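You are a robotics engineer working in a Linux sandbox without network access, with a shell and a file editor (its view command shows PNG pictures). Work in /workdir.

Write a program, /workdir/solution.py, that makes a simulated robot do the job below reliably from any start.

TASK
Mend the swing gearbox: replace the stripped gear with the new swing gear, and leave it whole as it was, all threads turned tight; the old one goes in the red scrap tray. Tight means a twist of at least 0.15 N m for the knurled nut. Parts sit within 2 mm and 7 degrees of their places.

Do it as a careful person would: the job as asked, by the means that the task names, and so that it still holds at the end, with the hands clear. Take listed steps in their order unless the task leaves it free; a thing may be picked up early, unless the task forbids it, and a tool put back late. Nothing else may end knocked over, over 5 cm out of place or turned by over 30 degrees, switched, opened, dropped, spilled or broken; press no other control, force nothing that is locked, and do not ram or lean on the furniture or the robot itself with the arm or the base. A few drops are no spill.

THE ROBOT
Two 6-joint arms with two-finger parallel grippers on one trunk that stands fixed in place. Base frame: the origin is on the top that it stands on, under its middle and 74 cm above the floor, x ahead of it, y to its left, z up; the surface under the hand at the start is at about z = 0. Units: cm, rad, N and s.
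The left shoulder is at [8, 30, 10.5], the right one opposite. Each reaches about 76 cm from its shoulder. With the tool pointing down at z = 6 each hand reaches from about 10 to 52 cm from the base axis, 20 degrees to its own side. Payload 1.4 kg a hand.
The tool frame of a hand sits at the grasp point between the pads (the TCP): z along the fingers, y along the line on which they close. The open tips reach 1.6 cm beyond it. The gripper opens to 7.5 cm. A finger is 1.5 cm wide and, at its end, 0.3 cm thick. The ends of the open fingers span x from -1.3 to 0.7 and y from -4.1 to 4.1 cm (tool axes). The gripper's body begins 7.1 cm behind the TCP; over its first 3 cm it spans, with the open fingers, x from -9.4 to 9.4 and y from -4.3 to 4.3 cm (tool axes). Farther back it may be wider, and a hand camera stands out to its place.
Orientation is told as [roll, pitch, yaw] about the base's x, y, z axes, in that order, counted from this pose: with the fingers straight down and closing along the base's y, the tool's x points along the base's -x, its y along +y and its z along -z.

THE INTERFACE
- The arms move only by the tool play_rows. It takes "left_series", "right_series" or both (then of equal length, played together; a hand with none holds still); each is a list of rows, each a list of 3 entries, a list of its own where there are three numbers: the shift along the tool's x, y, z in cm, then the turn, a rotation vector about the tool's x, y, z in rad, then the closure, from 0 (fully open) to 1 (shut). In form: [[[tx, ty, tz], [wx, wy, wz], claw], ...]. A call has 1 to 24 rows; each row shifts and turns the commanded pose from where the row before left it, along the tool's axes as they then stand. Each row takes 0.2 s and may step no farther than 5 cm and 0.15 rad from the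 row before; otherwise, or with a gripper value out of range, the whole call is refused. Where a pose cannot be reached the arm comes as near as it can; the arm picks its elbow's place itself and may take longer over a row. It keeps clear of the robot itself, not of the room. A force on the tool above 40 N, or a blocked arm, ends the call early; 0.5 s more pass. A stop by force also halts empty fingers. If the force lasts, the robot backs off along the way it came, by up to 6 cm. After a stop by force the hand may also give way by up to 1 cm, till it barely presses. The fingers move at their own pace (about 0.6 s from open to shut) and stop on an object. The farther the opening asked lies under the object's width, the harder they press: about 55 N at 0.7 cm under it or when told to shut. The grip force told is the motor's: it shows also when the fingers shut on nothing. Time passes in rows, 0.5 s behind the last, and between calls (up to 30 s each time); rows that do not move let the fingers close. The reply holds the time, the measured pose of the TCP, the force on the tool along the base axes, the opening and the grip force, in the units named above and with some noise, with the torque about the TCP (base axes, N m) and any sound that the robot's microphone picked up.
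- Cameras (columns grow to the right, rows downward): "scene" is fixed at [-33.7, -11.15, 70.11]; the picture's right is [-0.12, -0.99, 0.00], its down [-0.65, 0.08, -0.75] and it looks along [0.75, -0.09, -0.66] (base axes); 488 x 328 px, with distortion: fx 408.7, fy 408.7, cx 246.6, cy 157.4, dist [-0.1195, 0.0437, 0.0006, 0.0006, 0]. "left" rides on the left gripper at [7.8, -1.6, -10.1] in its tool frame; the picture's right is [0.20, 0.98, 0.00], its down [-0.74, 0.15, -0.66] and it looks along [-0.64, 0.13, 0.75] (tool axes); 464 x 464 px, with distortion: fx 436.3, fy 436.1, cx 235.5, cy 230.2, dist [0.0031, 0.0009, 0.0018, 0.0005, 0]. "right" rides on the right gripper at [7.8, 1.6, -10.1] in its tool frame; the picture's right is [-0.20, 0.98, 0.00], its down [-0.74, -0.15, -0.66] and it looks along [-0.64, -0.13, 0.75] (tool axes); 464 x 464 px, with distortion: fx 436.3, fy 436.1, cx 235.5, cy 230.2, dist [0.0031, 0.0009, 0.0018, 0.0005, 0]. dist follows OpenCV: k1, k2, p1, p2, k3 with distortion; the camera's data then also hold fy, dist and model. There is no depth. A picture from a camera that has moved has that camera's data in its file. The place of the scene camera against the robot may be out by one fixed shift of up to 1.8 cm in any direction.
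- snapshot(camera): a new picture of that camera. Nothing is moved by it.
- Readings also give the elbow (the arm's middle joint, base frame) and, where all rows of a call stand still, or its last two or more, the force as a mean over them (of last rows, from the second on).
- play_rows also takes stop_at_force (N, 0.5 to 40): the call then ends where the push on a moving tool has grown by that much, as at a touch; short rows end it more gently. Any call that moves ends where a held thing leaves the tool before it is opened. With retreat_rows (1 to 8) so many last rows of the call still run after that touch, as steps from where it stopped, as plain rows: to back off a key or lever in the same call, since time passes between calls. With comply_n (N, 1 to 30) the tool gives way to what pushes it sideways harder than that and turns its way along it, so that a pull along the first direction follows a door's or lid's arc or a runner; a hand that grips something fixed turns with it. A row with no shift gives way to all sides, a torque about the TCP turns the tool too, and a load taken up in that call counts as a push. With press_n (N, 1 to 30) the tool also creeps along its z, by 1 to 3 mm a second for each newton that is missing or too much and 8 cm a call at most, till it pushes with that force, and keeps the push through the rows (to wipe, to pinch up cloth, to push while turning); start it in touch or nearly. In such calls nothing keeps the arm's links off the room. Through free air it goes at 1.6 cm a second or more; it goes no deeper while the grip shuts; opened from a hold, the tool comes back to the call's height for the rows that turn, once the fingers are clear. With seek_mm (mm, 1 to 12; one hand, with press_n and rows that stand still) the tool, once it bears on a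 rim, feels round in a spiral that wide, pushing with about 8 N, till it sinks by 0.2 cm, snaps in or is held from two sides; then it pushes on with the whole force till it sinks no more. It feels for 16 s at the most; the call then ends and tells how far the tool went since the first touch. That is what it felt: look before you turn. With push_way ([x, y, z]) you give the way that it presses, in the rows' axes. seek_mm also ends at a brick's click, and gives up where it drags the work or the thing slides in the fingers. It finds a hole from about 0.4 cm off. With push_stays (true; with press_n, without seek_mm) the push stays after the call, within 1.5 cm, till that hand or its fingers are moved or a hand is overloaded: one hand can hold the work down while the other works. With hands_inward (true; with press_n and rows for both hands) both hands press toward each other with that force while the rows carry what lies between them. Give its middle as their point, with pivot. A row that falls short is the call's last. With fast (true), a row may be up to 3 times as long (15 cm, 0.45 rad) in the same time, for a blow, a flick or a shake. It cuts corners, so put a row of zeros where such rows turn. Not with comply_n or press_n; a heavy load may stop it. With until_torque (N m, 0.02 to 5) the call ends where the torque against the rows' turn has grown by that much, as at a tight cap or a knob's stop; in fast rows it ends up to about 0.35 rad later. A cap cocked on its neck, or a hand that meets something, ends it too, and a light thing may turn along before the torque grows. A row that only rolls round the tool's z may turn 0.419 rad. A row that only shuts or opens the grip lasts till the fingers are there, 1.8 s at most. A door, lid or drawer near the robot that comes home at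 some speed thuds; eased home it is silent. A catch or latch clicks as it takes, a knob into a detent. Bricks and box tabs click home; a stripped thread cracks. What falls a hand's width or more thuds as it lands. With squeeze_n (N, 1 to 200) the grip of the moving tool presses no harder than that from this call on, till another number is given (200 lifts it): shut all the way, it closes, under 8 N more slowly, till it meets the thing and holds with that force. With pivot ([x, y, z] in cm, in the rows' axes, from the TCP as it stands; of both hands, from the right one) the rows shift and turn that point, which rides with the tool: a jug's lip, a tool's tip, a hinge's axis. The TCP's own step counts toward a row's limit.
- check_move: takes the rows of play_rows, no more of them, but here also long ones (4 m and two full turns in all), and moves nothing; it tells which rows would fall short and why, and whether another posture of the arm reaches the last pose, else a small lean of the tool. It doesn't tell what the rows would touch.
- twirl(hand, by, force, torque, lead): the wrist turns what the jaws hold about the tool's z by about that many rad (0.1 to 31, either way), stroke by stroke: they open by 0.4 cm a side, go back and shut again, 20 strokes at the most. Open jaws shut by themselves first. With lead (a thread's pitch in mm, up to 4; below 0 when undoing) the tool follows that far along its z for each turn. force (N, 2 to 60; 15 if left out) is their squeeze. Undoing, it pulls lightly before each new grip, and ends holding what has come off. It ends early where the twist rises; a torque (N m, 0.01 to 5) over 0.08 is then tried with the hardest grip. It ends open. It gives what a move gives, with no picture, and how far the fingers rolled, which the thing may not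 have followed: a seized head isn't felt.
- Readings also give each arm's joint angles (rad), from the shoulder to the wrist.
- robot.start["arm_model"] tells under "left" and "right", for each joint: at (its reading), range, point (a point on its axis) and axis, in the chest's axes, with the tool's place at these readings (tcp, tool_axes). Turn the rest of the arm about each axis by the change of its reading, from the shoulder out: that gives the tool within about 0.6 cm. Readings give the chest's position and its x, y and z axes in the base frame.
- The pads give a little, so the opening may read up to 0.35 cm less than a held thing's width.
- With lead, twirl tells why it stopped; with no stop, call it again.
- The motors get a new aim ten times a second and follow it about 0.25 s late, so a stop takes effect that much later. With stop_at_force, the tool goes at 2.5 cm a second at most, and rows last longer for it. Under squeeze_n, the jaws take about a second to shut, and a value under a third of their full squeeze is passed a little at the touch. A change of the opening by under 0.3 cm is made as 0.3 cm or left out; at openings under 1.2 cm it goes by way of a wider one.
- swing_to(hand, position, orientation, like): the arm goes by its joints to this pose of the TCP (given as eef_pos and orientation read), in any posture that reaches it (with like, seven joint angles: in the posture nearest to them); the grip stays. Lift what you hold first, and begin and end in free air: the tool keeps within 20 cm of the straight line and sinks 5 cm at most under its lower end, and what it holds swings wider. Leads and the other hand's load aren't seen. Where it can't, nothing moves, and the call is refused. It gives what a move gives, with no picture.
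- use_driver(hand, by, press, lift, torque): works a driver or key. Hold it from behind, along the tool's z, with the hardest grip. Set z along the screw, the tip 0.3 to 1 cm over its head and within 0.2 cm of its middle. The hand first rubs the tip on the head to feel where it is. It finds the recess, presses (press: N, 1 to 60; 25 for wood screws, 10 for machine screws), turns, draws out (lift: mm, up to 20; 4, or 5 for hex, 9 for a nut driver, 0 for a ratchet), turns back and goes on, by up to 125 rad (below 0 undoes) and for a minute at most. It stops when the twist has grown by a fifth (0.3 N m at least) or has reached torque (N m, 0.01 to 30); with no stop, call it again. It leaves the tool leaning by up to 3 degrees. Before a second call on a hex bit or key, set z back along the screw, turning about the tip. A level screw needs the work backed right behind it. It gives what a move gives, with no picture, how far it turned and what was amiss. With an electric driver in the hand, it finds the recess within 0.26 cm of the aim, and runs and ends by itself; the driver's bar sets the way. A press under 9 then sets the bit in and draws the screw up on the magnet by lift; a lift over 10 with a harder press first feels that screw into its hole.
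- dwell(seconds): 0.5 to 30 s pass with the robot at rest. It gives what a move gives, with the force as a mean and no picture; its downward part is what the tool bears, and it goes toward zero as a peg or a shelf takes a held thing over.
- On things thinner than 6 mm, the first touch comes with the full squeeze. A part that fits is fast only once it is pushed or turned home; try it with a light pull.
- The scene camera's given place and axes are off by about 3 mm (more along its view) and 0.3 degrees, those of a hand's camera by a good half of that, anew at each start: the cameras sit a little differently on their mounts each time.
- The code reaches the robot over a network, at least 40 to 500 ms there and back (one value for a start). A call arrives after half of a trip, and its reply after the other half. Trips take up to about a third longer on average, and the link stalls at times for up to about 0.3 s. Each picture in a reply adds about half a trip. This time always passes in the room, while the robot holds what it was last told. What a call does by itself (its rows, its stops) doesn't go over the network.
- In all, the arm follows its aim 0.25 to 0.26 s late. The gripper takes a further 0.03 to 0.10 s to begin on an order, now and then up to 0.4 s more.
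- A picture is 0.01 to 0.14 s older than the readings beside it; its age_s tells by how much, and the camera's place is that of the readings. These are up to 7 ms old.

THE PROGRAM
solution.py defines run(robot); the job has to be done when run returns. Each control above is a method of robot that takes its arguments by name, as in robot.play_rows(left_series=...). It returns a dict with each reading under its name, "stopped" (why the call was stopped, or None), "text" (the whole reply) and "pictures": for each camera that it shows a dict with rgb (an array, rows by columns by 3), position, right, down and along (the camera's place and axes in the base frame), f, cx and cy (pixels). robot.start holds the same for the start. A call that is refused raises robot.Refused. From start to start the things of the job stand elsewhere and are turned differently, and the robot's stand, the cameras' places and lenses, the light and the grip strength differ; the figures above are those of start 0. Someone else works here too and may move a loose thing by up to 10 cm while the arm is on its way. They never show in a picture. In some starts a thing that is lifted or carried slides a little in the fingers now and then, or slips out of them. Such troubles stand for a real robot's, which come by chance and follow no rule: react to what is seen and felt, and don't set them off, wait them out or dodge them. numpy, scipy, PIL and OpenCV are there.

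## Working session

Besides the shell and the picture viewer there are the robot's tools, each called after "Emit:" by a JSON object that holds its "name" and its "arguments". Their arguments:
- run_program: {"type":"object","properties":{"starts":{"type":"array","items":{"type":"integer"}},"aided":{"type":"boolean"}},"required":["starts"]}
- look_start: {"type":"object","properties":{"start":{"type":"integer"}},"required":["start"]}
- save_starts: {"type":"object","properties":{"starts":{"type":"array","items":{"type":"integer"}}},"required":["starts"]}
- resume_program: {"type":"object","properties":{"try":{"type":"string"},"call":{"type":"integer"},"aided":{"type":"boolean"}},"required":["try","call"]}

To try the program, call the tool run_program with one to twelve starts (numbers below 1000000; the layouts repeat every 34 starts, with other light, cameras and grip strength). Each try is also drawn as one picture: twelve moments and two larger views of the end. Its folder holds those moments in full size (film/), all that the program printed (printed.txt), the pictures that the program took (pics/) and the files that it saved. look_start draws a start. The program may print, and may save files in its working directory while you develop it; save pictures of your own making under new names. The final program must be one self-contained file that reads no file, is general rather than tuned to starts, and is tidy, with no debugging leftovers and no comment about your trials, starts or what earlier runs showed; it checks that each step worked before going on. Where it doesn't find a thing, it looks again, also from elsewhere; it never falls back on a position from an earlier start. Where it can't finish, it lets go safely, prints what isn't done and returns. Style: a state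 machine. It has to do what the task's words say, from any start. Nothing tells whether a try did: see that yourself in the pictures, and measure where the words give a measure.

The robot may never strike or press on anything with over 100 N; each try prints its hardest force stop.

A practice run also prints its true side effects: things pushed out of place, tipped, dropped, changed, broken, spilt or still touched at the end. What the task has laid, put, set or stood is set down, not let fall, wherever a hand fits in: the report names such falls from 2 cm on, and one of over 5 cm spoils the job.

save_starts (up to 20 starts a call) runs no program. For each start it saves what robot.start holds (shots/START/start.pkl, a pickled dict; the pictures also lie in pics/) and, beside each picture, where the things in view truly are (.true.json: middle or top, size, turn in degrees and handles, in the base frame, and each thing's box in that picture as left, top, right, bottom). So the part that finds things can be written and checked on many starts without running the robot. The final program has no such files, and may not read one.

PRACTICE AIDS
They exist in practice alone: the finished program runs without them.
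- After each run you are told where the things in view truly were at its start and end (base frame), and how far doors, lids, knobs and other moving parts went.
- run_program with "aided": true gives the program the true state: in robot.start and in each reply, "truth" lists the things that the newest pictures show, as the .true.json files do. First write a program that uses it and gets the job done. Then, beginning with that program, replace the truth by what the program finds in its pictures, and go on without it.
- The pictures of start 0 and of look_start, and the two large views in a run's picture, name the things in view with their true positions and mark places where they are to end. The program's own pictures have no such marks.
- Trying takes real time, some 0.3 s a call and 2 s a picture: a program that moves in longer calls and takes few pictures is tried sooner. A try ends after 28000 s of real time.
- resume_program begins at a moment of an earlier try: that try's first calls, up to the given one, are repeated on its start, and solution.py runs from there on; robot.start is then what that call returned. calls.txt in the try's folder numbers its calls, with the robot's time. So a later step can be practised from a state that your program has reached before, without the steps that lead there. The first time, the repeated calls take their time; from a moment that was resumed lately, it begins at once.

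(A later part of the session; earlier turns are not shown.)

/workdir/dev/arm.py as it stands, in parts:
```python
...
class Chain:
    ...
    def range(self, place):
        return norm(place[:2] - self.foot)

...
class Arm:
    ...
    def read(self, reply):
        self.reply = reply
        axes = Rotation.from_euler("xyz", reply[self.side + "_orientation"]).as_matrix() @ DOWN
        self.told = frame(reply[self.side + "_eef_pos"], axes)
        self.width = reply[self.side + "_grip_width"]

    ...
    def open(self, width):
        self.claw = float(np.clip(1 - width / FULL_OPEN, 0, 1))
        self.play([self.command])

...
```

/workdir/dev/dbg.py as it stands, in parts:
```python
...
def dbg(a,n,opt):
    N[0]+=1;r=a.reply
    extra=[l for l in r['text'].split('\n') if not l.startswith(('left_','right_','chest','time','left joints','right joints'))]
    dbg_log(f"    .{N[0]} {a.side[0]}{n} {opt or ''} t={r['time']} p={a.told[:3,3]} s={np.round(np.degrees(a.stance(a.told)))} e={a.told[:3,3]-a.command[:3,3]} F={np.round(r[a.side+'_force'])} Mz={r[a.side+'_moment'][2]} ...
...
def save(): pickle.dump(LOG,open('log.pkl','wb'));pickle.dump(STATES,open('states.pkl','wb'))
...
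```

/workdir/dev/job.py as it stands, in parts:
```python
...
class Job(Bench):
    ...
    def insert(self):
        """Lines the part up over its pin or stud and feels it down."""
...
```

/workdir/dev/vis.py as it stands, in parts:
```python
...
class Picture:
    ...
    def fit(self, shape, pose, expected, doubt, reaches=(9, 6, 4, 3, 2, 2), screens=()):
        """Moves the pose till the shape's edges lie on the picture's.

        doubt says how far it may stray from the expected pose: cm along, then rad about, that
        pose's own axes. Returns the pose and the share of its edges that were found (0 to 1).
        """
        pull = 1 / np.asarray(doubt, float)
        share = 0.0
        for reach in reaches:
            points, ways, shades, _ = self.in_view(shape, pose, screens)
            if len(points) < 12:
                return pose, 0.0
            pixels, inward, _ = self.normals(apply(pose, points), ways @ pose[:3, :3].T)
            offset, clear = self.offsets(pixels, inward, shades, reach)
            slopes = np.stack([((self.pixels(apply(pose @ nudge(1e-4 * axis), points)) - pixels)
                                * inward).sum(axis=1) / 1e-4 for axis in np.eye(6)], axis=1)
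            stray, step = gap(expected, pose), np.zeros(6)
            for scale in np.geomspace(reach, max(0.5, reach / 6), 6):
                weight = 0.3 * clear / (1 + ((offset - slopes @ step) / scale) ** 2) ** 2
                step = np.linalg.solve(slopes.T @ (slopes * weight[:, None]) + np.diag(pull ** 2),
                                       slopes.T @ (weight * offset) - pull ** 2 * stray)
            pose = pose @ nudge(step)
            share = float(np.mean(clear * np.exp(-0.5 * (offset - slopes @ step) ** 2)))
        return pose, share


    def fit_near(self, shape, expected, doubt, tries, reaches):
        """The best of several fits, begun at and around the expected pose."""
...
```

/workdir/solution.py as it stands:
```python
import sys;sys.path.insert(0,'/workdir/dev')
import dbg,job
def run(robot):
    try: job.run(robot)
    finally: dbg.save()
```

```bash
cd /workdir && cat dev/models.py dev/arm.py
```

```text
from vis import *

# ---------------------------------------------------------------- the things' shapes
# A part's frame has its origin under its middle, z up. The gearbox's lies on the table under
# the cover's middle, with x along the line of the studs and y toward the motor.

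FINGER = np.array([(-5.18, 0.18, -4), (-3.53, 0.1, -2), (-2.6, 0.03, -1), (-1.72, -0.03, 0), (-1.01, -0.03, 0.8),
                   (-0.39, -0.03, 1.45), (0.57, 0, 1.53), (0.74, 0.19, 1.4), (0.71, 0.33, 0.9), (0.72, 0.48, 0),
                   (0.67, 0.68, -1), (0.74, 0.97, -2), (0.72, 1.43, -3), (0.74, 1.81, -4)])


def finger_edges(width):
    shape = Shape()
    for side in (1, -1):
        corners = ((FINGER + [0, width / 2, 0]) * [1, side, 1])[::-side]
        for start, end in zip(corners, corners[1:]):
            shape.line(start, end, 6, -1)
    return shape.block(-1.5, 0, -9, -7, 3.5, 6, 0.1)


def hand_points(width):
    """Points on the fingers and round the gripper's body, in the tool's frame."""
    finger = np.vstack([FINGER, (FINGER[1:] + FINGER[:-1]) / 2]) + [0, width / 2, 0]
    body = [(x, y, z) for x in np.linspace(-9.4, 9.4, 11) for y in (-4.3, -2, 0, 2, 4.3)
            for z in (-4.0 if x < -5 else -7.1, -8, -12)]
    return np.vstack([finger, finger * [1, -1, 1], body])


def finger_bodies(width):
    """The fingers and the gripper's body in the tool's frame. A cut is z, x from, x to, thickness."""
    cuts = [(1.55, -0.4, 0.72, 0.2), (-1.8, -3.4, 0.75, 0.9), (-7.5, -8.0, 0.75, 3.2)]
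    bodies = [hull([(x, side * (width / 2 + y), z) for z, low, high, thick in pair for x in (low, high)
                    for y in (0, thick)]) for side in (1, -1) for pair in (cuts[:2], cuts[1:])]
    return bodies + Shape().block(-1.5, 0, -9, -7, 3.7, 6, 0.1).bodies


def stand_shape():
    """The base plate and the motor."""
    shape = Shape().rim(0, 2.8, 0.87, 8.5, 7.5, 0.1, 130, -1, FAR).rim(0, 2.8, 0.39, 8.5, 7.5, 0.1, 130, -1, NEAR)
    axis = shift(-3.6, 0, 4.3) @ frame(axes=rot((-np.pi / 2, 0, 0)))
    return shape.block(0, 2.8, 0, 0.87, 8.5, 7.5, 0.1).drum(0, 0, 3.7, 8.6, 3.3, axis).drum(0, 0, 2, 4, 0.8, axis)


def slot_shape():
    """The motor's cooling slots."""
    shape = Shape()
    for number in range(-4, 5):
        place = shift(-3.6, 0, 4.31) @ frame(axes=rot((0, number * np.pi / 12, 0))) @ shift(z=3.32)
        corners = apply(place, [(0.15, 4.8, 0), (0.15, 7.2, 0), (-0.15, 7.2, 0), (-0.15, 4.8, 0)])
        for k in range(4):
            shape.line(corners[k], corners[(k + 1) % 4], (4, 1)[k % 2], -1)
    return shape


def case_shape():
    return Shape().block(0, 0, 0, 5.4, 4.6, 2.8, 0.9).block(0, 0, 0, 5.4, 6.4, 0.8, 0.8)


def open_case_shape():
    shape = Shape().rim(0, 0, 5.4, 4.61, 2.81, 0.91, 110, where=lambda points: abs(points[:, 1]) > 1)
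    shape.rim(0, 0, 5.4, 6.43, 0.81, 0.81, 90, where=lambda points: abs(points[:, 0]) > 4.8)
    shape.rim(0, 0, 5.4, 4.3, 2.5, 0.6, 110, -1)
    for side in (1, -1):
        shape.block(side * 4.45, 0, 0, 5.4, 0.15, 2.3, 0.01).block(0, side * 2.65, 0, 5.4, 4, 0.15, 0.01)
        shape.block(side * 5.5, 0, 0, 5.4, 0.9, 0.8, 0.7).drum(side * 5.6, 0, 5.4, 7.2, 0.25)
    return shape


def cover_shape():
    def beside_ears(points):
        return abs(points[:, 1]) > 1

    shape = Shape().rim(0, 0, 0.92, 4.61, 2.81, 0.92, 120, 0, FAR, beside_ears)
    shape.rim(0, 0, 0.04, 4.61, 2.81, 0.92, 120, 0, NEAR, beside_ears)
    shape.rim(0, 0, 0.92, 6.43, 0.81, 0.81, 100, 0, FAR, lambda points: abs(points[:, 0]) > 4.8)
    shape.ring(-1.4, 0, 1.31, 0.73, 24, -1).ring(-1.4, 0, 1.31, 1.04, 24).rim(1.65, 0, 2.13, 1.47, 0.18, 0.02, 16)
    shape.block(0, 0, 0, 0.9, 4.6, 2.8, 0.9).block(0, 0, 0, 0.9, 6.4, 0.8, 0.8)
    return shape.block(1.65, 0, 0, 2.05, 1.4, 0.2, 0.01).drum(-1.4, 0, 0, 1.2, 1.0)


def nut_shape():
    shape = Shape().ring(0, 0, 1.4, 1.12, 44).ring(0, 0, 1.4, 0.29, 10).ring(0, 0, 0.53, 1.13, 18, 0, NEAR)
    return shape.drum(0, 0, 0.55, 1.38, 1.1)


def gear_shape():
    shape = Shape().ring(0, 0, 2.2, 0.7, 24).ring(0, 0, 2.2, 0.325, 12, -1).flank(0, 0, 0.7, 2.1, 0.7, 5)
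    return shape.drum(0, 0, 0, 2.15, 0.7).drum(0, 0, 0, 0.55, 2.05)


def wheel_shape():
    shape = Shape().ring(0, 0, 4.98, 0.66, 20, 0, FAR).ring(0, 0, 5.2, 0.45, 12).flank(0, 0, 1.7, 4.9, 0.66, 12)
    return shape.ring(0, 0, 1.6, 0.66, 12, 0, NEAR).drum(0, 0, 0, 4.9, 0.64).drum(0, 0, 0.8, 1.55, 1.55)
from models import *

# ---------------------------------------------------------------- the arms

JOINTS = [0, 1, 3, 4, 5, 6]   # the third of the seven joints that are told does not move
FULL_OPEN = 7.5
NEAREST = 13.0                # how near its own foot a hand may travel
SPARE = 0.06                  # rad that a planned pose leaves to the joints' ends


class Trouble(Exception):
    """A step has not worked."""


class Chain:
    """An arm's kinematics, from the model that comes with the start."""

    def __init__(self, start, side):
        model = start["arm_model"][side]
        chest = frame(start["chest position"], np.array(start["chest axes"]).T)
        self.home = np.array(model["at"])[JOINTS]
        self.limits = np.array(model["range"])[JOINTS]
        self.points = apply(chest, np.array(model["point"])[JOINTS])
        self.axes = np.array(model["axis"])[JOINTS] @ chest[:3, :3].T
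        self.axes /= np.linalg.norm(self.axes, axis=1)[:, None]
        self.tool = chest @ frame(model["tcp"], Rotation.from_matrix(np.array(model["tool_axes"]).T).as_matrix())
        self.foot = self.points[0, :2]

    def links(self, angles):
        """The tool's pose, and a point on each joint's axis and that axis."""
        pose, points, axes = np.eye(4), [], []
        turns = Rotation.from_rotvec(self.axes * (angles - self.home)[:, None]).as_matrix()
        for point, axis, turn in zip(self.points, self.axes, turns):
            points.append(apply(pose, point))
            axes.append(pose[:3, :3] @ axis)
            pose = pose @ frame(point - turn @ point, turn)
        return pose @ self.tool, np.array(points), np.array(axes)

    def pose(self, angles):
        return self.links(angles)[0]

    def bearing(self, place):
        return float(np.arctan2(place[1] - self.foot[1], place[0] - self.foot[0]))

    def range(self, place):
        return norm(place[:2] - self.foot)

    def angles(self, pose):
        """The joint angles for a pose, whatever their ranges; None where it is too far."""
        guess, bearing = self.home.copy(), self.bearing(pose[:3, 3])
        guess[0] = bearing * self.axes[0, 2]
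        guess[5] = wrap(heading(pose @ frame(axes=DOWN)) - bearing) * self.axes[5, 2]
        for _ in range(30):
            now, points, axes = self.links(guess)
            miss = np.r_[pose[:3, 3] - now[:3, 3], 20 * rotvec(pose[:3, :3] @ now[:3, :3].T)]
            if abs(miss).max() < 1e-3:
                return guess
            slopes = np.vstack([np.cross(axes, now[:3, 3] - points).T, 20 * axes.T])
            step = slopes.T @ np.linalg.solve(slopes @ slopes.T + 0.3 * np.eye(6), miss)
            guess = guess + step * min(1.0, 0.5 / abs(step).max())
        return None


class Arm:
    """One arm. Its poses are true ones: the readings plus their errors, as far as these are learnt."""

    def __init__(self, robot, side, start):
        self.robot, self.side = robot, side
        self.chain = Chain(start, side)
        # The six joints' errors, the height's error, and the gearbox's x, y and turn.
        self.errors = np.zeros(10)
        self.spread = np.diag(np.square([0.02, 0.02, 0.02, 0.04, 0.04, 0.06, 0.4, 0, 0, 0]))
        self.read(start)
        self.command = self.told
        self.claw = 0.0
        picture = Picture(start["pictures"][side])
        self.mount = self.told_mount = inv(self.told) @ picture.told
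        self.mount_share = 0.0
        self.learn_mount(picture)

    def read(self, reply):
        self.reply = reply
        axes = Rotation.from_euler("xyz", reply[self.side + "_orientation"]).as_matrix() @ DOWN
        self.told = frame(reply[self.side + "_eef_pos"], axes)
        self.width = reply[self.side + "_grip_width"]

    # What is learnt

    def learn_mount(self, picture):
        """Finds how the camera sits on the hand from where it shows the open fingers."""
        expected = inv(self.told_mount)
        tool, share = picture.fit(finger_edges(self.width), expected, expected, [0.15] * 3 + [0.0025] * 3,
                                  (14, 10, 8, 6, 4, 3, 2))
        if share > max(self.mount_share, 0.4):
            self.mount, self.mount_share = inv(tool), share

    def learn_errors(self, seen, moved):
        """A Kalman step on a sighting of the gearbox, which stands level on the table."""
        angles = self.chain.angles(self.told)

        def miss(errors):
            sighting = shift(z=errors[6]) @ self.chain.pose(angles + errors[:6]) @ self.mount @ seen
            return gap(shift(*errors[7:9]) @ spin(errors[9]), sighting)

        if moved:
            sighting = self.pose @ self.mount @ seen
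            self.errors[7:] = *sighting[:2, 3], heading(sighting)
            self.spread[7:] = self.spread[:, 7:] = 0
            self.spread[7:, 7:] = np.diag([9.0, 9.0, 0.1])
        self.spread += np.diag(np.square([0.0005] * 6 + [0.02] * 3 + [0.001]))
        before, noise = self.errors.copy(), np.diag(np.square([0.08] * 3 + [0.005] * 3))
        for _ in range(3):
            now = miss(self.errors)
            slopes = np.array([miss(self.errors + 1e-5 * axis) - now for axis in np.eye(10)]).T / 1e-5
            gain = self.spread @ slopes.T @ np.linalg.inv(slopes @ self.spread @ slopes.T + noise)
            self.errors = before - gain @ (now + slopes @ (before - self.errors))
        self.spread -= gain @ slopes @ self.spread

    def true(self, told):
        angles = self.chain.angles(told)
        return told if angles is None else shift(z=self.errors[6]) @ self.chain.pose(angles + self.errors[:6])

    def angles(self, pose):
        angles = self.chain.angles(shift(z=-self.errors[6]) @ pose)
        return None if angles is None else angles - self.errors[:6]

    def asked(self, pose):
        """The command for a true pose."""
        angles = self.angles(pose)
        return pose if angles is None else self.chain.pose(angles)

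    @property
    def pose(self):
        return self.true(self.told)

    @property
    def slack(self):
        """A distance between the hand and its command that friction alone does not account for."""
        return 0.3 + 0.007 * self.chain.range(self.told[:3, 3])

    # Planning

    def reaches(self, pose):
        angles, (low, high) = self.angles(pose), self.chain.limits.T
        return angles is not None and bool(((angles > low + SPARE) & (angles < high - SPARE)).all())

    def facing(self, place, roll=0.0, lean=0.0, sway=0.0):
        """A tool pose: rolled against its bearing, the fingers leaning away from the arm's foot and to the side."""
        axes = rot((sway, -lean, 0)) @ rot((0, 0, roll)) @ DOWN
        return shift(*place) @ spin(self.chain.bearing(place)) @ frame(axes=axes)

    def stance(self, pose):
        """The roll, lean and sway of a tool pose."""
        axes = rot((0, 0, -self.chain.bearing(pose[:3, 3]))) @ pose[:3, :3] @ DOWN
        swing = np.cross(UP, axes[:, 2]) / np.sinc(tilt(pose) / np.pi)
        return heading(frame(axes=rot(-swing) @ axes)), -swing[1], swing[0]

    def reachable(self, place, roll=0.0, lean=0.0, sway=0.0):
        """The pose at this place that leans no more than the arm needs to get there, or None."""
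        poses = (self.facing(place, roll, more, sway) for more in np.arange(lean, 0.9, 0.04))
        return next(filter(self.reaches, poses), None)

    def above(self, pose, height):
        """The pose raised to a height, leaning as far as that takes."""
        return self.reachable(np.r_[pose[:2, 3], max(height, pose[2, 3])], *self.stance(pose))

    def lookout(self, inward):
        """A pose near the arm's foot that overlooks the table at this angle toward the robot's middle."""
        bearing = -inward if self.side == "left" else inward
        return self.facing(np.r_[self.chain.foot + 14 * np.array([np.cos(bearing), np.sin(bearing)]), 15.5], 0, 0.12)

    def viewpoint(self, target, height, roll=0.0, row=-0.22):
        """A pose at this height from which the camera shows the target clear of the fingers, or None."""
        way = self.chain.bearing(target) + roll
        for back in np.arange(0.0, 22, 1.5):
            place = np.r_[target[:2] - back * np.array([np.cos(way), np.sin(way)]), height]
            pose = self.reachable(place, wrap(way - self.chain.bearing(place)))
            if pose is not None:
                seen = apply(inv(pose @ self.mount), target)
                if seen[1] > row * seen[2] or self.chain.range(place) < NEAREST - 2:
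                    return pose
        return None

    def line(self, start, goal, step):
        """Commands along the straight way between two."""
        way = gap(start, goal)
        count = int(max(1, np.ceil(norm(way[:3]) / step), np.ceil(norm(way[3:]) / 0.14)))
        return [start @ nudge(way * (k + 1) / count) for k in range(count)]

    # Moving

    def play(self, commands, may_stop=False, **options):
        """Plays one row for each command. Returns why it was stopped, if it may stop."""
        for first in range(0, len(commands), 24):
            rows = []
            for command in commands[first:first + 24]:
                step = gap(self.command, command)
                rows.append([step[:3].tolist(), step[3:].tolist(), self.claw])
                self.command = command
            self.read(self.robot.play_rows(**{self.side + "_series": rows}, **options))
            dbg(self, len(rows), options)
            short = re.search(r"out of reach.*?row (\d+)", self.reply["text"])
            stopped = self.reply["stopped"] or (short and "out of reach")
            if stopped:
                self.command = self.told if self.reply["stopped"] else commands[first + int(short[1]) - 1]
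                if may_stop:
                    return stopped
                raise Trouble(f"the {self.side} arm was stopped: {stopped}")
        return None

    def sync(self):
        """Corrects the record of the command: in free air no joint rests farther from it than friction allows."""
        now, asked = self.chain.angles(self.told), self.chain.angles(self.command)
        if now is not None and asked is not None:
            dbg_sync(self, now, asked)
            self.command = self.chain.pose(now + np.clip(asked - now, -0.009, 0.009))

    def escape(self, height):
        """Takes back whatever push is left in the command, and climbs to a height by the readings alone."""
        eased = shift(z=max(0.0, self.command[2, 3] - self.told[2, 3])) @ self.told
        self.play(self.line(self.command, eased, 0.5), may_stop=True)
        for _ in range(12):
            self.command = self.told
            goal = self.above(self.pose, self.pose[2, 3] + 1.2)
            if goal is None or self.move(goal, 0.6, may_stop=True) or self.pose[2, 3] > height:
                break
        self.command = self.told

    def move(self, goal, step=1.5, **options):
        return self.play(self.line(self.command, self.asked(goal), step), **options)

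    def rise(self, by, step=1.0):
        """Moves straight up. Returns how far the hand has followed."""
        start = self.told[2, 3]
        self.move(shift(z=by + start - self.command[2, 3]) @ self.true(self.command), step)
        return self.told[2, 3] - start

    def travel(self, goal, height=0.0):
        """Goes up to a height, across at that height, and down to the goal."""
        if goal is None:
            raise Trouble(f"the {self.side} arm does not reach far enough")
        self.sync()
        start = self.true(self.command)
        ends = [start[:3, 3], goal[:3, 3]]
        corners = [ends[0]] + [np.r_[end[:2], max(end[2], height)] for end in ends] + [ends[1]]
        stances = np.repeat([self.stance(start), self.stance(goal)], 2, axis=0)
        nearest = min(NEAREST, *map(self.chain.range, ends))
        commands = [self.command]
        for leg in range(3):
            way, turn = corners[leg + 1] - corners[leg], stances[leg + 1] - stances[leg]
            count = int(np.ceil(max(norm(way) / 2.4, norm(turn) / 0.12) - 0.1))
            for share in np.arange(1, count + 1) / max(count, 1):
                place = corners[leg] + share * way
                place[:2] += (place[:2] - self.chain.foot) * max(0.0, nearest / self.chain.range(place) - 1)
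                pose = self.reachable(place, *(stances[leg] + share * turn))
                if pose is not None:
                    commands += self.line(commands[-1], self.asked(pose), 3.0)
        self.play(commands[1:] + self.line(commands[-1], self.asked(goal), 3.0))

    def settle(self, goal, within=0.05, tries=6):
        """Goes to a pose in free air and works off what the joints' friction leaves."""
        aim = self.asked(goal)
        for attempt in range(tries):
            miss = gap(self.told, aim)
            if norm(miss[:3]) < within and norm(miss[3:]) < within / 5:
                break
            trim = gap(aim, self.command @ nudge(0.8 * miss)) * (attempt > 0 or norm(miss[:3]) < 0.5)
            trim /= max(1.0, norm(trim[:3]) / self.slack, norm(trim[3:]) / 0.04)
            self.play(self.line(self.command, aim @ nudge(trim), 1.0))
        if norm(gap(self.told, aim)[:3]) > self.slack:
            raise Trouble(f"the {self.side} hand is held up")

    def lower(self, goal, step=0.3):
        """Feels its way straight down to a pose, keeping to that line. True if something bears it."""
        aim, aside = self.asked(goal), np.zeros(2)
        while self.told[2, 3] - self.command[2, 3] < self.slack:
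            left = self.told[2, 3] - aim[2, 3]
            if left < 0.05:
                return False
            line = self.asked(shift(z=left) @ goal)
            trim = np.clip(aside + 0.6 * (line[:2, 3] - self.told[:2, 3]), -0.35, 0.35) - aside
            drop = min(step, left + 0.05)
            aside += trim
            way = self.asked(shift(z=left - drop) @ goal)[:3, 3] - line[:3, 3] + np.r_[trim, 0]
            self.play([shift(*way / 2) @ self.command, shift(*way) @ self.command])
        return True

    def wiggle(self, middle):
        """Circles and rocks a little about a point while the push stays."""
        start, commands = self.command, []
        for k in range(1, 25):
            size, angle = np.sin(k * np.pi / 24), k * np.pi / 4
            swing = size * np.array([0.5 * np.cos(angle), 0.5 * np.sin(angle), -0.2, 0.03 * np.sin(0.6 * angle),
                                     0.03 * np.cos(0.6 * angle), 0.04 * np.sin(1.4 * angle)])
            commands.append(shift(*middle) @ nudge(swing) @ shift(*-middle) @ start)
        self.play(commands)

    def turn(self, axis, angle, step, rise=0.0, **options):
        """Turns the hand about the upright through a point, anticlockwise seen from above."""
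        start, count = self.true(self.command), int(np.ceil(abs(angle) / step))
        poses = [shift(*axis + UP * rise * share) @ spin(angle * share) @ shift(*-axis) @ start
                 for share in np.arange(1, count + 1) / max(count, 1)]
        return self.play([self.asked(pose) for pose in takewhile(self.reaches, poses)], may_stop=True,
                         fast=step > 0.14, **options)

    def open(self, width):
        self.claw = float(np.clip(1 - width / FULL_OPEN, 0, 1))
        self.play([self.command])

    def shut(self, force):
        self.claw = 1.0
        self.play([self.command], squeeze_n=force)

    def look(self):
        data = self.robot.snapshot(camera=self.side)["pictures"][self.side]
        picture = Picture(data)
        if self.width > FULL_OPEN - 0.1 and self.mount_share < 0.8:
            self.learn_mount(picture)
        picture.pose = self.pose @ self.mount
        picture.screens = [planes @ self.mount for planes in finger_bodies(self.width)]
        dbg_pic(self, data, picture)
        return picture
```

```bash
cd /workdir && cat dev/parts.py dev/bench.py
```

```text
from arm import *

# ---------------------------------------------------------------- the parts

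SEAT, LOOSE, HAND, SCRAP = "in its place", "on the table", "in the hand", "in the scrap tray"
PITCH = 0.08   # of the studs' thread


@dataclass(eq=False)
class Part:
    """A part of the gearbox. Its pose is in the gearbox's frame, the room's or the tool's, as it is at."""

    name: str
    shape: Shape
    seat: np.ndarray        # its pose in the mended gearbox
    top: float
    radius: float           # of the discs that make its footprint
    hang: float             # the TCP's height over its bottom when it is held
    width: float            # what the grip then reads
    opening: float
    squeeze: float
    gates: tuple            # heights of its bottom at which it is lined up on the way in
    rest: float             # the height at which it comes to rest when put in
    discs: tuple = (0.0,)   # x of those discs
    teeth: tuple = ()       # the height, number and radius of its teeth
    keyed: bool = False     # it goes back turned as it was
    fin: bool = False       # it is held by a fin along its x
    threaded: bool = False
    at: str = SEAT
    pose: np.ndarray = None
    sure: bool = True       # its pose in the gearbox is known well enough to find the gearbox by

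    def __post_init__(self):
        self.pose = self.seat

    def outline(self):
        """The shape with its teeth as a plain rim."""
        if not self.teeth:
            return self.shape
        height, _, radius = self.teeth
        return Shape(self.shape).ring(0, 0, height, radius + 0.02, 36).ring(0, 0, height - 0.6, radius + 0.05, 24, 0, NEAR)

    def fit(self, picture, base, offset, doubt, tries):
        """Fits the part, expected at base @ offset, with the doubt in base's axes. Returns its pose and share."""
        pose, share = picture.fit_near(self.outline().placed(offset), base, doubt, tries, (7, 5, 3, 2))
        if not self.teeth:
            return pose @ offset, share
        fine, results = Shape(self.shape).teeth(*self.teeth), []
        for start in (pose, base):
            for phase in np.arange(-2, 2) * np.pi / 2 / self.teeth[1]:
                turned = offset @ spin(phase)
                fitted, share = picture.fit(fine.placed(turned), start, base, doubt, (4, 3, 2, 2))
                results.append((fitted @ turned, share))
        return max(results, key=lambda result: result[1])

    def holds(self):
        """The tool's poses, in the part's frame, at which it can be gripped, each with what it costs."""
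        for lean in (0.0, 0.12, -0.12, 0.24, -0.24, 0.34, 0.44, 0.52, 0.6):
            for turn in (0, np.pi) if self.fin else np.arange(24) * np.pi / 12:
                place = shift(1.5) @ spin(turn) @ shift(-0.3) if self.fin else spin(turn)
                yield place @ frame(self.hang * UP, rot((0, -lean, 0)) @ DOWN), 12 * abs(lean)


def make_nut(name, x):
    return Part(name, nut_shape(), shift(x, 0, 6.3), top=1.4, radius=1.2, hang=2.15, width=2.15, opening=3.1,
                squeeze=25, gates=(7.6,), rest=6.73, threaded=True)


def make_gear(name):
    return Part(name, gear_shape(), shift(1.6, 0, 3), top=2.2, radius=2.3, hang=2.45, width=1.3, opening=2.3,
                squeeze=35, gates=(5.9, 4.9), rest=3.0, teeth=(0.6, 44, 2.175))


def make_wheel():
    return Part("worm wheel", wheel_shape(), shift(-1.4, 0, 3), top=5.2, radius=1.8, hang=5.2, width=1.2, opening=2.7,
                squeeze=40, gates=(5.8, 4.9), rest=3.0, teeth=(1.6, 34, 1.68), keyed=True)


def make_cover():
    return Part("cover", cover_shape(), shift(0, 0, 5.4), top=2.1, radius=3.2, hang=2.62, width=0.32, opening=2.0,
                squeeze=45, gates=(8.6, 7.5), rest=5.4, discs=(-3.5, 0.0, 3.5), keyed=True, fin=True)
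from parts import *

# ---------------------------------------------------------------- what is known of the work

GOOD = 0.55   # the share of a thing's edges that makes a sighting
BEARINGS = np.radians([50, 25, 0, 75, -25]), np.radians([-12, 12, 37, 62, 87, -37])


class Bench:
    """Where the gearbox, its parts and the trays are, and the looks that keep this up to date."""

    def __init__(self, robot):
        self.robot = robot
        self.arms = [Arm(robot, side, robot.start) for side in ("left", "right")]
        self.arm = None
        self.box, self.box_share = None, GOOD
        self.trays, self.tray_merits = {}, {RED: 0.3, BLUE: 0.25}
        self.plan = Plan()
        self.nuts = [make_nut("first nut", 5.6), make_nut("second nut", -5.6)]
        self.cover, self.wheel = make_cover(), make_wheel()
        self.old_gear, self.new_gear = make_gear("stripped gear"), make_gear("new gear")
        self.new_gear.at, self.new_gear.pose = LOOSE, None
        self.parts = self.nuts + [self.cover, self.wheel, self.old_gear, self.new_gear]
        self.grip, self.grip_share = None, 0.0   # how the held part lay in the hand when it was taken

    @property
    def held(self):
        return next((part for part in self.parts if part.at == HAND), None)

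    def where(self, part):
        """The part's pose in the room."""
        return {SEAT: self.box, HAND: self.arm.pose}.get(part.at, np.eye(4)) @ part.pose

    def box_shape(self, without=None):
        """The gearbox as it now stands, in its own frame."""
        shapes = [stand_shape(), case_shape() if self.cover.at == SEAT else open_case_shape()]
        for part in self.parts:
            if part.at == SEAT and part is not without:
                shapes.append(part.shape.placed(part.pose, edges=part.sure and part in (self.cover, self.wheel)))
        return Shape(*shapes)

    def bodies(self, without=None):
        """The bodies of the gearbox and of the loose parts, in the room."""
        shapes = [part.shape.placed(part.pose) for part in self.parts
                  if part.at == LOOSE and part.pose is not None and part is not without]
        return Shape(self.box_shape(without).placed(self.box), *shapes).bodies

    def room(self, tool, width, without):
        """How far the hand at this pose keeps from the robot's columns and all other bodies, if above the table."""
        fixed = Shape().drum(0, 0, 0, 60, 6)
        for arm in self.arms:
            if arm is not self.arm:
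                fixed.drum(*arm.chain.foot, 0, 40, 7)
        points = apply(tool, hand_points(width))
        return clearance(points, fixed.bodies + self.bodies(without)) if points[:, 2].min() > 0.1 else -1.0

    # The gearbox

    def find_box(self, picture):
        """Searches a picture for the gearbox. Returns its pose in the camera's frame and its share."""
        feet = np.array([arm.chain.foot for arm in self.arms])
        places = Plan.CELLS[np.linalg.norm(Plan.CELLS[:, None, :2] - feet, axis=2).min(axis=1) < 48]
        places = places[picture.shows(places + 4 * UP) & (places[:, 0] > 3)]
        best, shape, doubt = (None, 0.0), self.box_shape(), [2, 2, 2, 0.05, 0.05, 0.15]
        if len(places):
            for pose in picture.scan(shape, places, [spin(turn) for turn in np.arange(36) * np.pi / 18], 1.0):
                expected = inv(picture.pose) @ pose
                seen, share = picture.fit_near(shape, expected, 0.4 * np.array(doubt), 3, (14, 12, 9, 6, 4, 3))
                seen, share = picture.fit(Shape(shape, slot_shape()), seen, expected, doubt, (5, 3, 2, 2))
                share *= min(1.0, len(picture.in_view(shape, seen)[0]) / 160)
                best = max(best, (seen, share), key=lambda result: result[1])
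        dbg_log('find_box %.2f' % best[1], None if best[0] is None else (picture.pose @ best[0])[:3, 3])
        return best

    def adopt_box(self, picture, seen):
        """Takes a sighting of the gearbox, and learns the arm's errors from it."""
        change = gap(self.box, picture.pose @ seen)
        moved = not self.arm.errors.any() or norm(change[:2]) > 1.0 or abs(change[5]) > 0.1
        self.arm.learn_errors(seen, moved)
        picture.pose = self.arm.pose @ self.arm.mount
        self.box = picture.pose @ seen
        dbg_box(self, picture, seen, change, moved)

    def sight_box(self, picture, search):
        """Refits the gearbox where it should be; with search, also wherever else in the picture."""
        shape, expected, doubt = self.box_shape(), inv(picture.pose) @ self.box, np.array([0.3] * 3 + [0.012] * 3)
        fine, count = Shape(shape, slot_shape()), len(picture.in_view(shape, expected)[0])
        seen, share = expected, 0.0
        if count >= (70 if search else 120):
            for tries, reaches in ((1, (7, 5, 3)), (8, (14, 9, 6, 4, 3))):
                if share < 0.65:
                    seen, _ = picture.fit_near(shape, expected, doubt * (1.5 if tries > 1 else 1), tries, reaches)
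                    seen, share = picture.fit(fine, seen, expected, doubt, (3, 2, 2))
        elif search:   # little of it shows, so the readings have most of the say
            if count < 15:
                return True
            seen, share = picture.fit(fine, expected, expected, [0.2, 0.2, 0.06, 0.003, 0.003, 0.004], (7, 5, 3, 2))
        dbg_note(picture, box=share, count=count)
        if share < GOOD and search:
            seen, share = self.find_box(picture)
        if share >= GOOD:
            self.adopt_box(picture, seen)
        return share >= GOOD

    def view_box(self, rolls=(0.0,)):
        """Looks at the whole gearbox from above; where it is gone, from all round the arm's foot."""
        for roll in rolls:
            view = self.arm.viewpoint(apply(self.box, (0, 2.8, 3)), self.carry_height() + 2, roll, -0.1)
            if view is not None:
                self.arm.travel(view, self.carry_height())
                if not self.sight_box(self.look(), True) and not any(
                        self.sight_box(picture, True) for picture in self.sweep(np.concatenate(BEARINGS))):
                    raise Trouble("the gearbox is not to be seen")

    # The parts

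    def sight_held(self, picture, part):
        """Finds how the part lies in the fingers; it may have slid."""
        tool = inv(self.arm.mount)
        seen, share = part.fit(picture, tool, self.grip, [0.12, 0.08, 0.12, 0.01, 0.015, 0.02], 3)
        if share < max(0.65, self.grip_share - 0.1):
            slid, slid_share = part.fit(picture, tool, self.grip, [0.4, 0.1, 0.5, 0.03, 0.2, 0.05], 24)
            if slid_share > share + 0.06:
                self.grip = self.arm.mount @ slid
                seen, share = part.fit(picture, tool, self.grip, [0.12, 0.08, 0.12, 0.01, 0.03, 0.02], 3)
                self.grip_share = share
        dbg_part(self, picture, part, seen, share, self.arm.mount @ seen)
        self.grip_share = max(self.grip_share, share)
        if share < 0.35:
            raise Trouble(f"the {part.name} is not seen in the hand")
        part.pose = self.arm.mount @ seen
        picture.screens += part.shape.placed(seen).bodies

    def sight_seated(self, picture, part, play):
        """Measures how a part sits on its pin or studs, within this play in height."""
        expected, screens = inv(picture.pose) @ self.where(part), picture.screens
        if part.teeth:
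            picture.screens = screens + self.box_shape(part).placed(inv(picture.pose) @ self.box).bodies
        aside = 0.1 if part.fin else 0.03
        doubt = [aside, aside, play, 0.006, 0.006, 0.02]
        seen, share = part.fit(picture, expected, np.eye(4), doubt, 3 if play < 0.4 else 10)
        picture.screens = screens
        found = inv(self.box) @ picture.pose @ seen
        dbg_part(self, picture, part, seen, share, found)
        if share >= 0.4:
            part.pose = upright(found) if part.fin else shift(z=found[2, 3] - part.pose[2, 3]) @ part.pose
        return share >= 0.4

    def sight_loose(self, picture, part, around=0.0):
        """Refits a part that stands on the table; with around, searches that far from where it was."""
        def fit(pose):
            doubt = [0.3, 0.3, 0.08 if part.threaded else 0.3, 0.012, 0.012, 0.05 if part.fin else 0.02]
            seen, share = part.fit(picture, inv(picture.pose) @ pose, np.eye(4), doubt, 6)
            share *= min(1.0, len(picture.in_view(part.outline(), seen)[0]) / 45)
            return seen, 0.0 if self.taken(picture.pose @ seen, part) else share

        seen, share = fit(part.pose)
        step = 0.4 if part.fin else 0.25
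        places = grid(part.pose[:3, 3], around, step)
        places = places[picture.shows(places + part.top / 2 * UP)]
        if share < GOOD and len(places) > 1:
            turns = [spin(turn) for turn in np.arange(48) * np.pi / 24] if part.fin else [spin(heading(part.pose))]
            seen, share = max([(seen, share)] + [fit(pose) for pose in picture.scan(part.outline(), places, turns, step, 5)],
                              key=lambda result: result[1])
        dbg_part(self, picture, part, seen, share, picture.pose @ seen)
        found = share >= (0.45 if norm(gap(part.pose, picture.pose @ seen)[:3]) < 0.5 else GOOD)
        if found:
            part.pose = upright(picture.pose @ seen)
        return found

    def taken(self, pose, part):
        """Whether the gearbox or another part is known to be at this pose."""
        return self.beside_box(pose[:3, 3]) == 0 or any(norm(gap(self.where(other), pose)[:3]) < 1.2 for other in self.parts
                                                        if other is not part and other.pose is not None)

    def beside_box(self, places):
        """The level distance of the nearest of these places from the gearbox's base plate."""
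        return np.linalg.norm(np.maximum(abs(apply(inv(self.box), places)[..., :2] - (0, 2.8)) - (8.5, 7.5), 0), axis=-1).min()

    def view_loose(self, part):
        """Looks for a loose part where it was, then all round that place."""
        middle = part.pose[:3, 3]
        around = [np.zeros(3)] + [apply(spin(self.arm.chain.bearing(middle) + turn), (8, 0, 0))
                                  for turn in np.arange(6) * np.pi / 3 + np.pi]
        for offset in around:
            view = self.arm.viewpoint(middle + offset, self.carry_height())
            if view is not None:
                self.arm.travel(view, self.carry_height())
                picture = self.look()
                self.sight_box(picture, False)
                if self.sight_loose(picture, part, 16):
                    return
        raise Trouble(f"the {part.name} is not to be seen")

    # The table

    def note_trays(self, picture):
        plan = Plan().draw(picture, 1.0)
        for colour, least in self.tray_merits.items():
            place, merit = plan.tray(colour)
            if merit > least and min(arm.chain.range(place) for arm in self.arms) < 64:
                self.trays[colour], self.tray_merits[colour] = place, merit
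                dbg_log('tray', colour, place, '%.2f' % merit)

    def view_tray(self, colour):
        """Brings a tray under the hand's camera and returns its middle."""
        for _ in range(5):
            place = self.trays[colour]
            self.tray_merits[colour] = 0.25
            self.arm.travel(self.arm.viewpoint(place, self.carry_height(), 0, -0.18), self.carry_height())
            self.note_trays(self.look())
            if self.tray_merits[colour] == 0.25:
                for picture in self.sweep(np.concatenate(BEARINGS)):
                    self.note_trays(picture)
            elif norm(self.trays[colour] - place) < 3.5:
                return self.trays[colour]
        raise Trouble("a tray is not to be seen")

    def spots(self, part):
        """Poses on bare table, clear of all else, where the part can stand; the handiest first."""
        cells = Plan.CELLS
        ranges = np.linalg.norm(cells[:, :2] - self.arm.chain.foot, axis=1)
        keep = (ranges > 18) & (ranges < 40) & (self.plan.distances([OTHER], 5).ravel() > 9)
        keep &= (np.linalg.norm(cells, axis=1) > 23) & (cells[:, 0] > 12)
        cells, costs = cells[keep], (np.linalg.norm(cells - self.box[:3, 3], axis=1) + 0.4 * abs(ranges - 25))[keep]
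        for cell in cells[np.argsort(costs)]:
            for roll in (0.0, 0.6, -0.6):
                turn = self.arm.chain.bearing(cell) + roll - heading(inv(part.pose) @ frame(axes=DOWN))
                if self.bare(shift(*cell) @ spin(turn), part):
                    yield shift(*cell) @ spin(turn)

    def bare(self, pose, part):
        """Whether the table is bare under and around the part at this pose."""
        discs = apply(pose, np.outer(part.discs, (1, 0, 0)))
        if (self.plan.at(self.plan.bare, discs) < part.radius + 2).any():
            return False
        others = [(apply(other.pose, (x, 0, 0)), other.radius) for other in self.parts for x in other.discs
                  if other.at == LOOSE and other.pose is not None]
        return (self.beside_box(discs) > part.radius + 3
                and all(np.linalg.norm(discs - place, axis=1).min() > part.radius + radius + 4 for place, radius in others))

    # Looking

    def carry_height(self):
        """The TCP's height at which the hand and what it holds pass over the gearbox."""
        return 10.0 + (self.held.hang if self.held else 2.0)

    def look(self):
        """A picture from the working hand. It keeps the held part and the table's plan up to date."""
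        picture = self.arm.look()
        if self.held:
            self.sight_held(picture, self.held)
        if self.arm.errors.any():
            self.plan.draw(picture, 0.0, [planes @ picture.pose for planes in self.bodies()])
        return picture

    def sweep(self, bearings):
        for bearing in bearings:
            self.arm.travel(self.arm.lookout(bearing), self.carry_height())
            yield self.look()
```

```bash
cd /workdir && cat > dev/build.py <<'EOF'
"""python3 dev/build.py [dev]  -> solution.py (clean single file, or with 'dev' the same file with its logging hooks)"""
import ast,sys,re
dev=len(sys.argv)>1 and sys.argv[1]=='dev'
out=[]
for m in 'geo vis models arm parts bench job'.split():
    src=open(f'/workdir/dev/{m}.py').read();lines=src.split('\n');drop=set()
    for n in ast.walk(ast.parse(src)):
        if isinstance(n,ast.ImportFrom) and n.names[0].name=='*': drop|=set(range(n.lineno-1,n.end_lineno))
        if not dev and isinstance(n,ast.Expr) and isinstance(n.value,ast.Call) and getattr(n.value.func,'id','').startswith('dbg'): drop|=set(range(n.lineno-1,n.end_lineno))
    out.append('\n'.join(l for i,l in enumerate(lines) if i not in drop).strip('\n'))
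text='\n\n\n'.join(out)+'\n'
if dev:
    text="import sys;sys.path.insert(0,'/workdir/dev')\nimport dbg\n"+text+"\n_run=run\ndef run(robot):\n    try: _run(robot)\n    finally: dbg.save()\n"
else:
    assert 'dbg' not in text
    for i,l in enumerate(text.split('\n')):
        if len(l)>120: print('long',i+1,len(l),l.strip()[:60])
compile(text,'solution.py','exec')
open('/workdir/solution.py','w').write(text);print(len(text.split('\n')),'lines')
EOF
python3 - <<'EOF'
import re
p='/workdir/dev/geo.py';s=open(p).read()
if not s.startswith('"""'):
    s='''"""Mends the swing gearbox.

One arm does the work. It finds the gearbox, its parts and the trays by fitting their edges to the
hand camera's pictures, and learns its own joints' errors from the gearbox. A state machine then takes
off the nuts, the cover and the worm wheel, scraps the stripped gear, puts the new one in and builds the
gearbox up again. Lengths are in cm, angles in rad.
"""

'''+s
open(p,'w').write(s)
p='/workdir/dev/vis.py';s=open(p).read()
s=s.replace("        return pose, share\n\n\n    def fit_near","        return pose, share\n\n    def fit_near")
open(p,'w').write(s)
EOF
python3 dev/build.py && python3 -c "import solution" && python3 -m pyflakes solution.py 2>&1 | head
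```

```text
long 865 123 return Shape(self.shape).ring(0, 0, height, radius + 0.02, 3
long 1063 125 seen, share = max([(seen, share)] + [fit(pose) for pose in p
long 1072 124 return self.beside_box(pose[:3, 3]) == 0 or any(norm(gap(sel
long 1077 127 return np.linalg.norm(np.maximum(abs(apply(inv(self.box), pl
long 1138 124 and all(np.linalg.norm(discs - place, axis=1).min() > part.r
long 1221 129 if len(bodies_free) < 6 and all(self.arm.reaches(tool) and s
long 1398 124 if self.arm.reaches(tool) and self.arm.reaches(shift(z=4) @ 
1572 lines
python3.13: No module named pyflakes
```

Emit:
{"name": "run_program", "arguments": {"starts": [100]}}

```text
start 100: the program ran to its end; ended at 1299 s after 1019 calls; force stops 0; side effects: none; picture: runs/026_start100/film.png
truly, at the start (base frame, cm): swing gear case middle [26.2, 17.0, 3.8], turned -128.0 degrees; new swing gear middle [33.5, 42.6, 1.5], turned -114.0 degrees; worm wheel middle [24.9, 19.8, 5.6], turned -128.0 degrees; gearbox cover middle [24.0, 18.7, 6.5], turned -128.0 degrees; knurled nut middle [27.5, 23.1, 7.0], turned -128.0 degrees; blue spares tray middle [33.5, 42.6, 0.6], turned -114.0 degrees; gearbox leaflet middle [62.9, 18.0, 13.3], turned -86.0 degrees
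truly, at the end (base frame, cm): swing gear case middle [26.2, 17.0, 3.8], turned -128.0 degrees; worm wheel middle [24.9, 19.8, 5.6], turned -121.0 degrees; gearbox cover middle [24.0, 18.7, 6.4], turned -128.0 degrees; knurled nut middle [27.5, 23.1, 7.0], turned -87.0 degrees; knurled nut middle [20.6, 14.3, 7.0], turned -90.0 degrees; blue spares tray middle [33.5, 42.6, 0.6], turned -114.0 degrees; red scrap tray middle [35.3, -10.0, 1.2], turned -75.0 degrees; gearbox leaflet middle [62.9, 18.0, 13.3], turned -86.0 degrees
The gearbox is mended.
```

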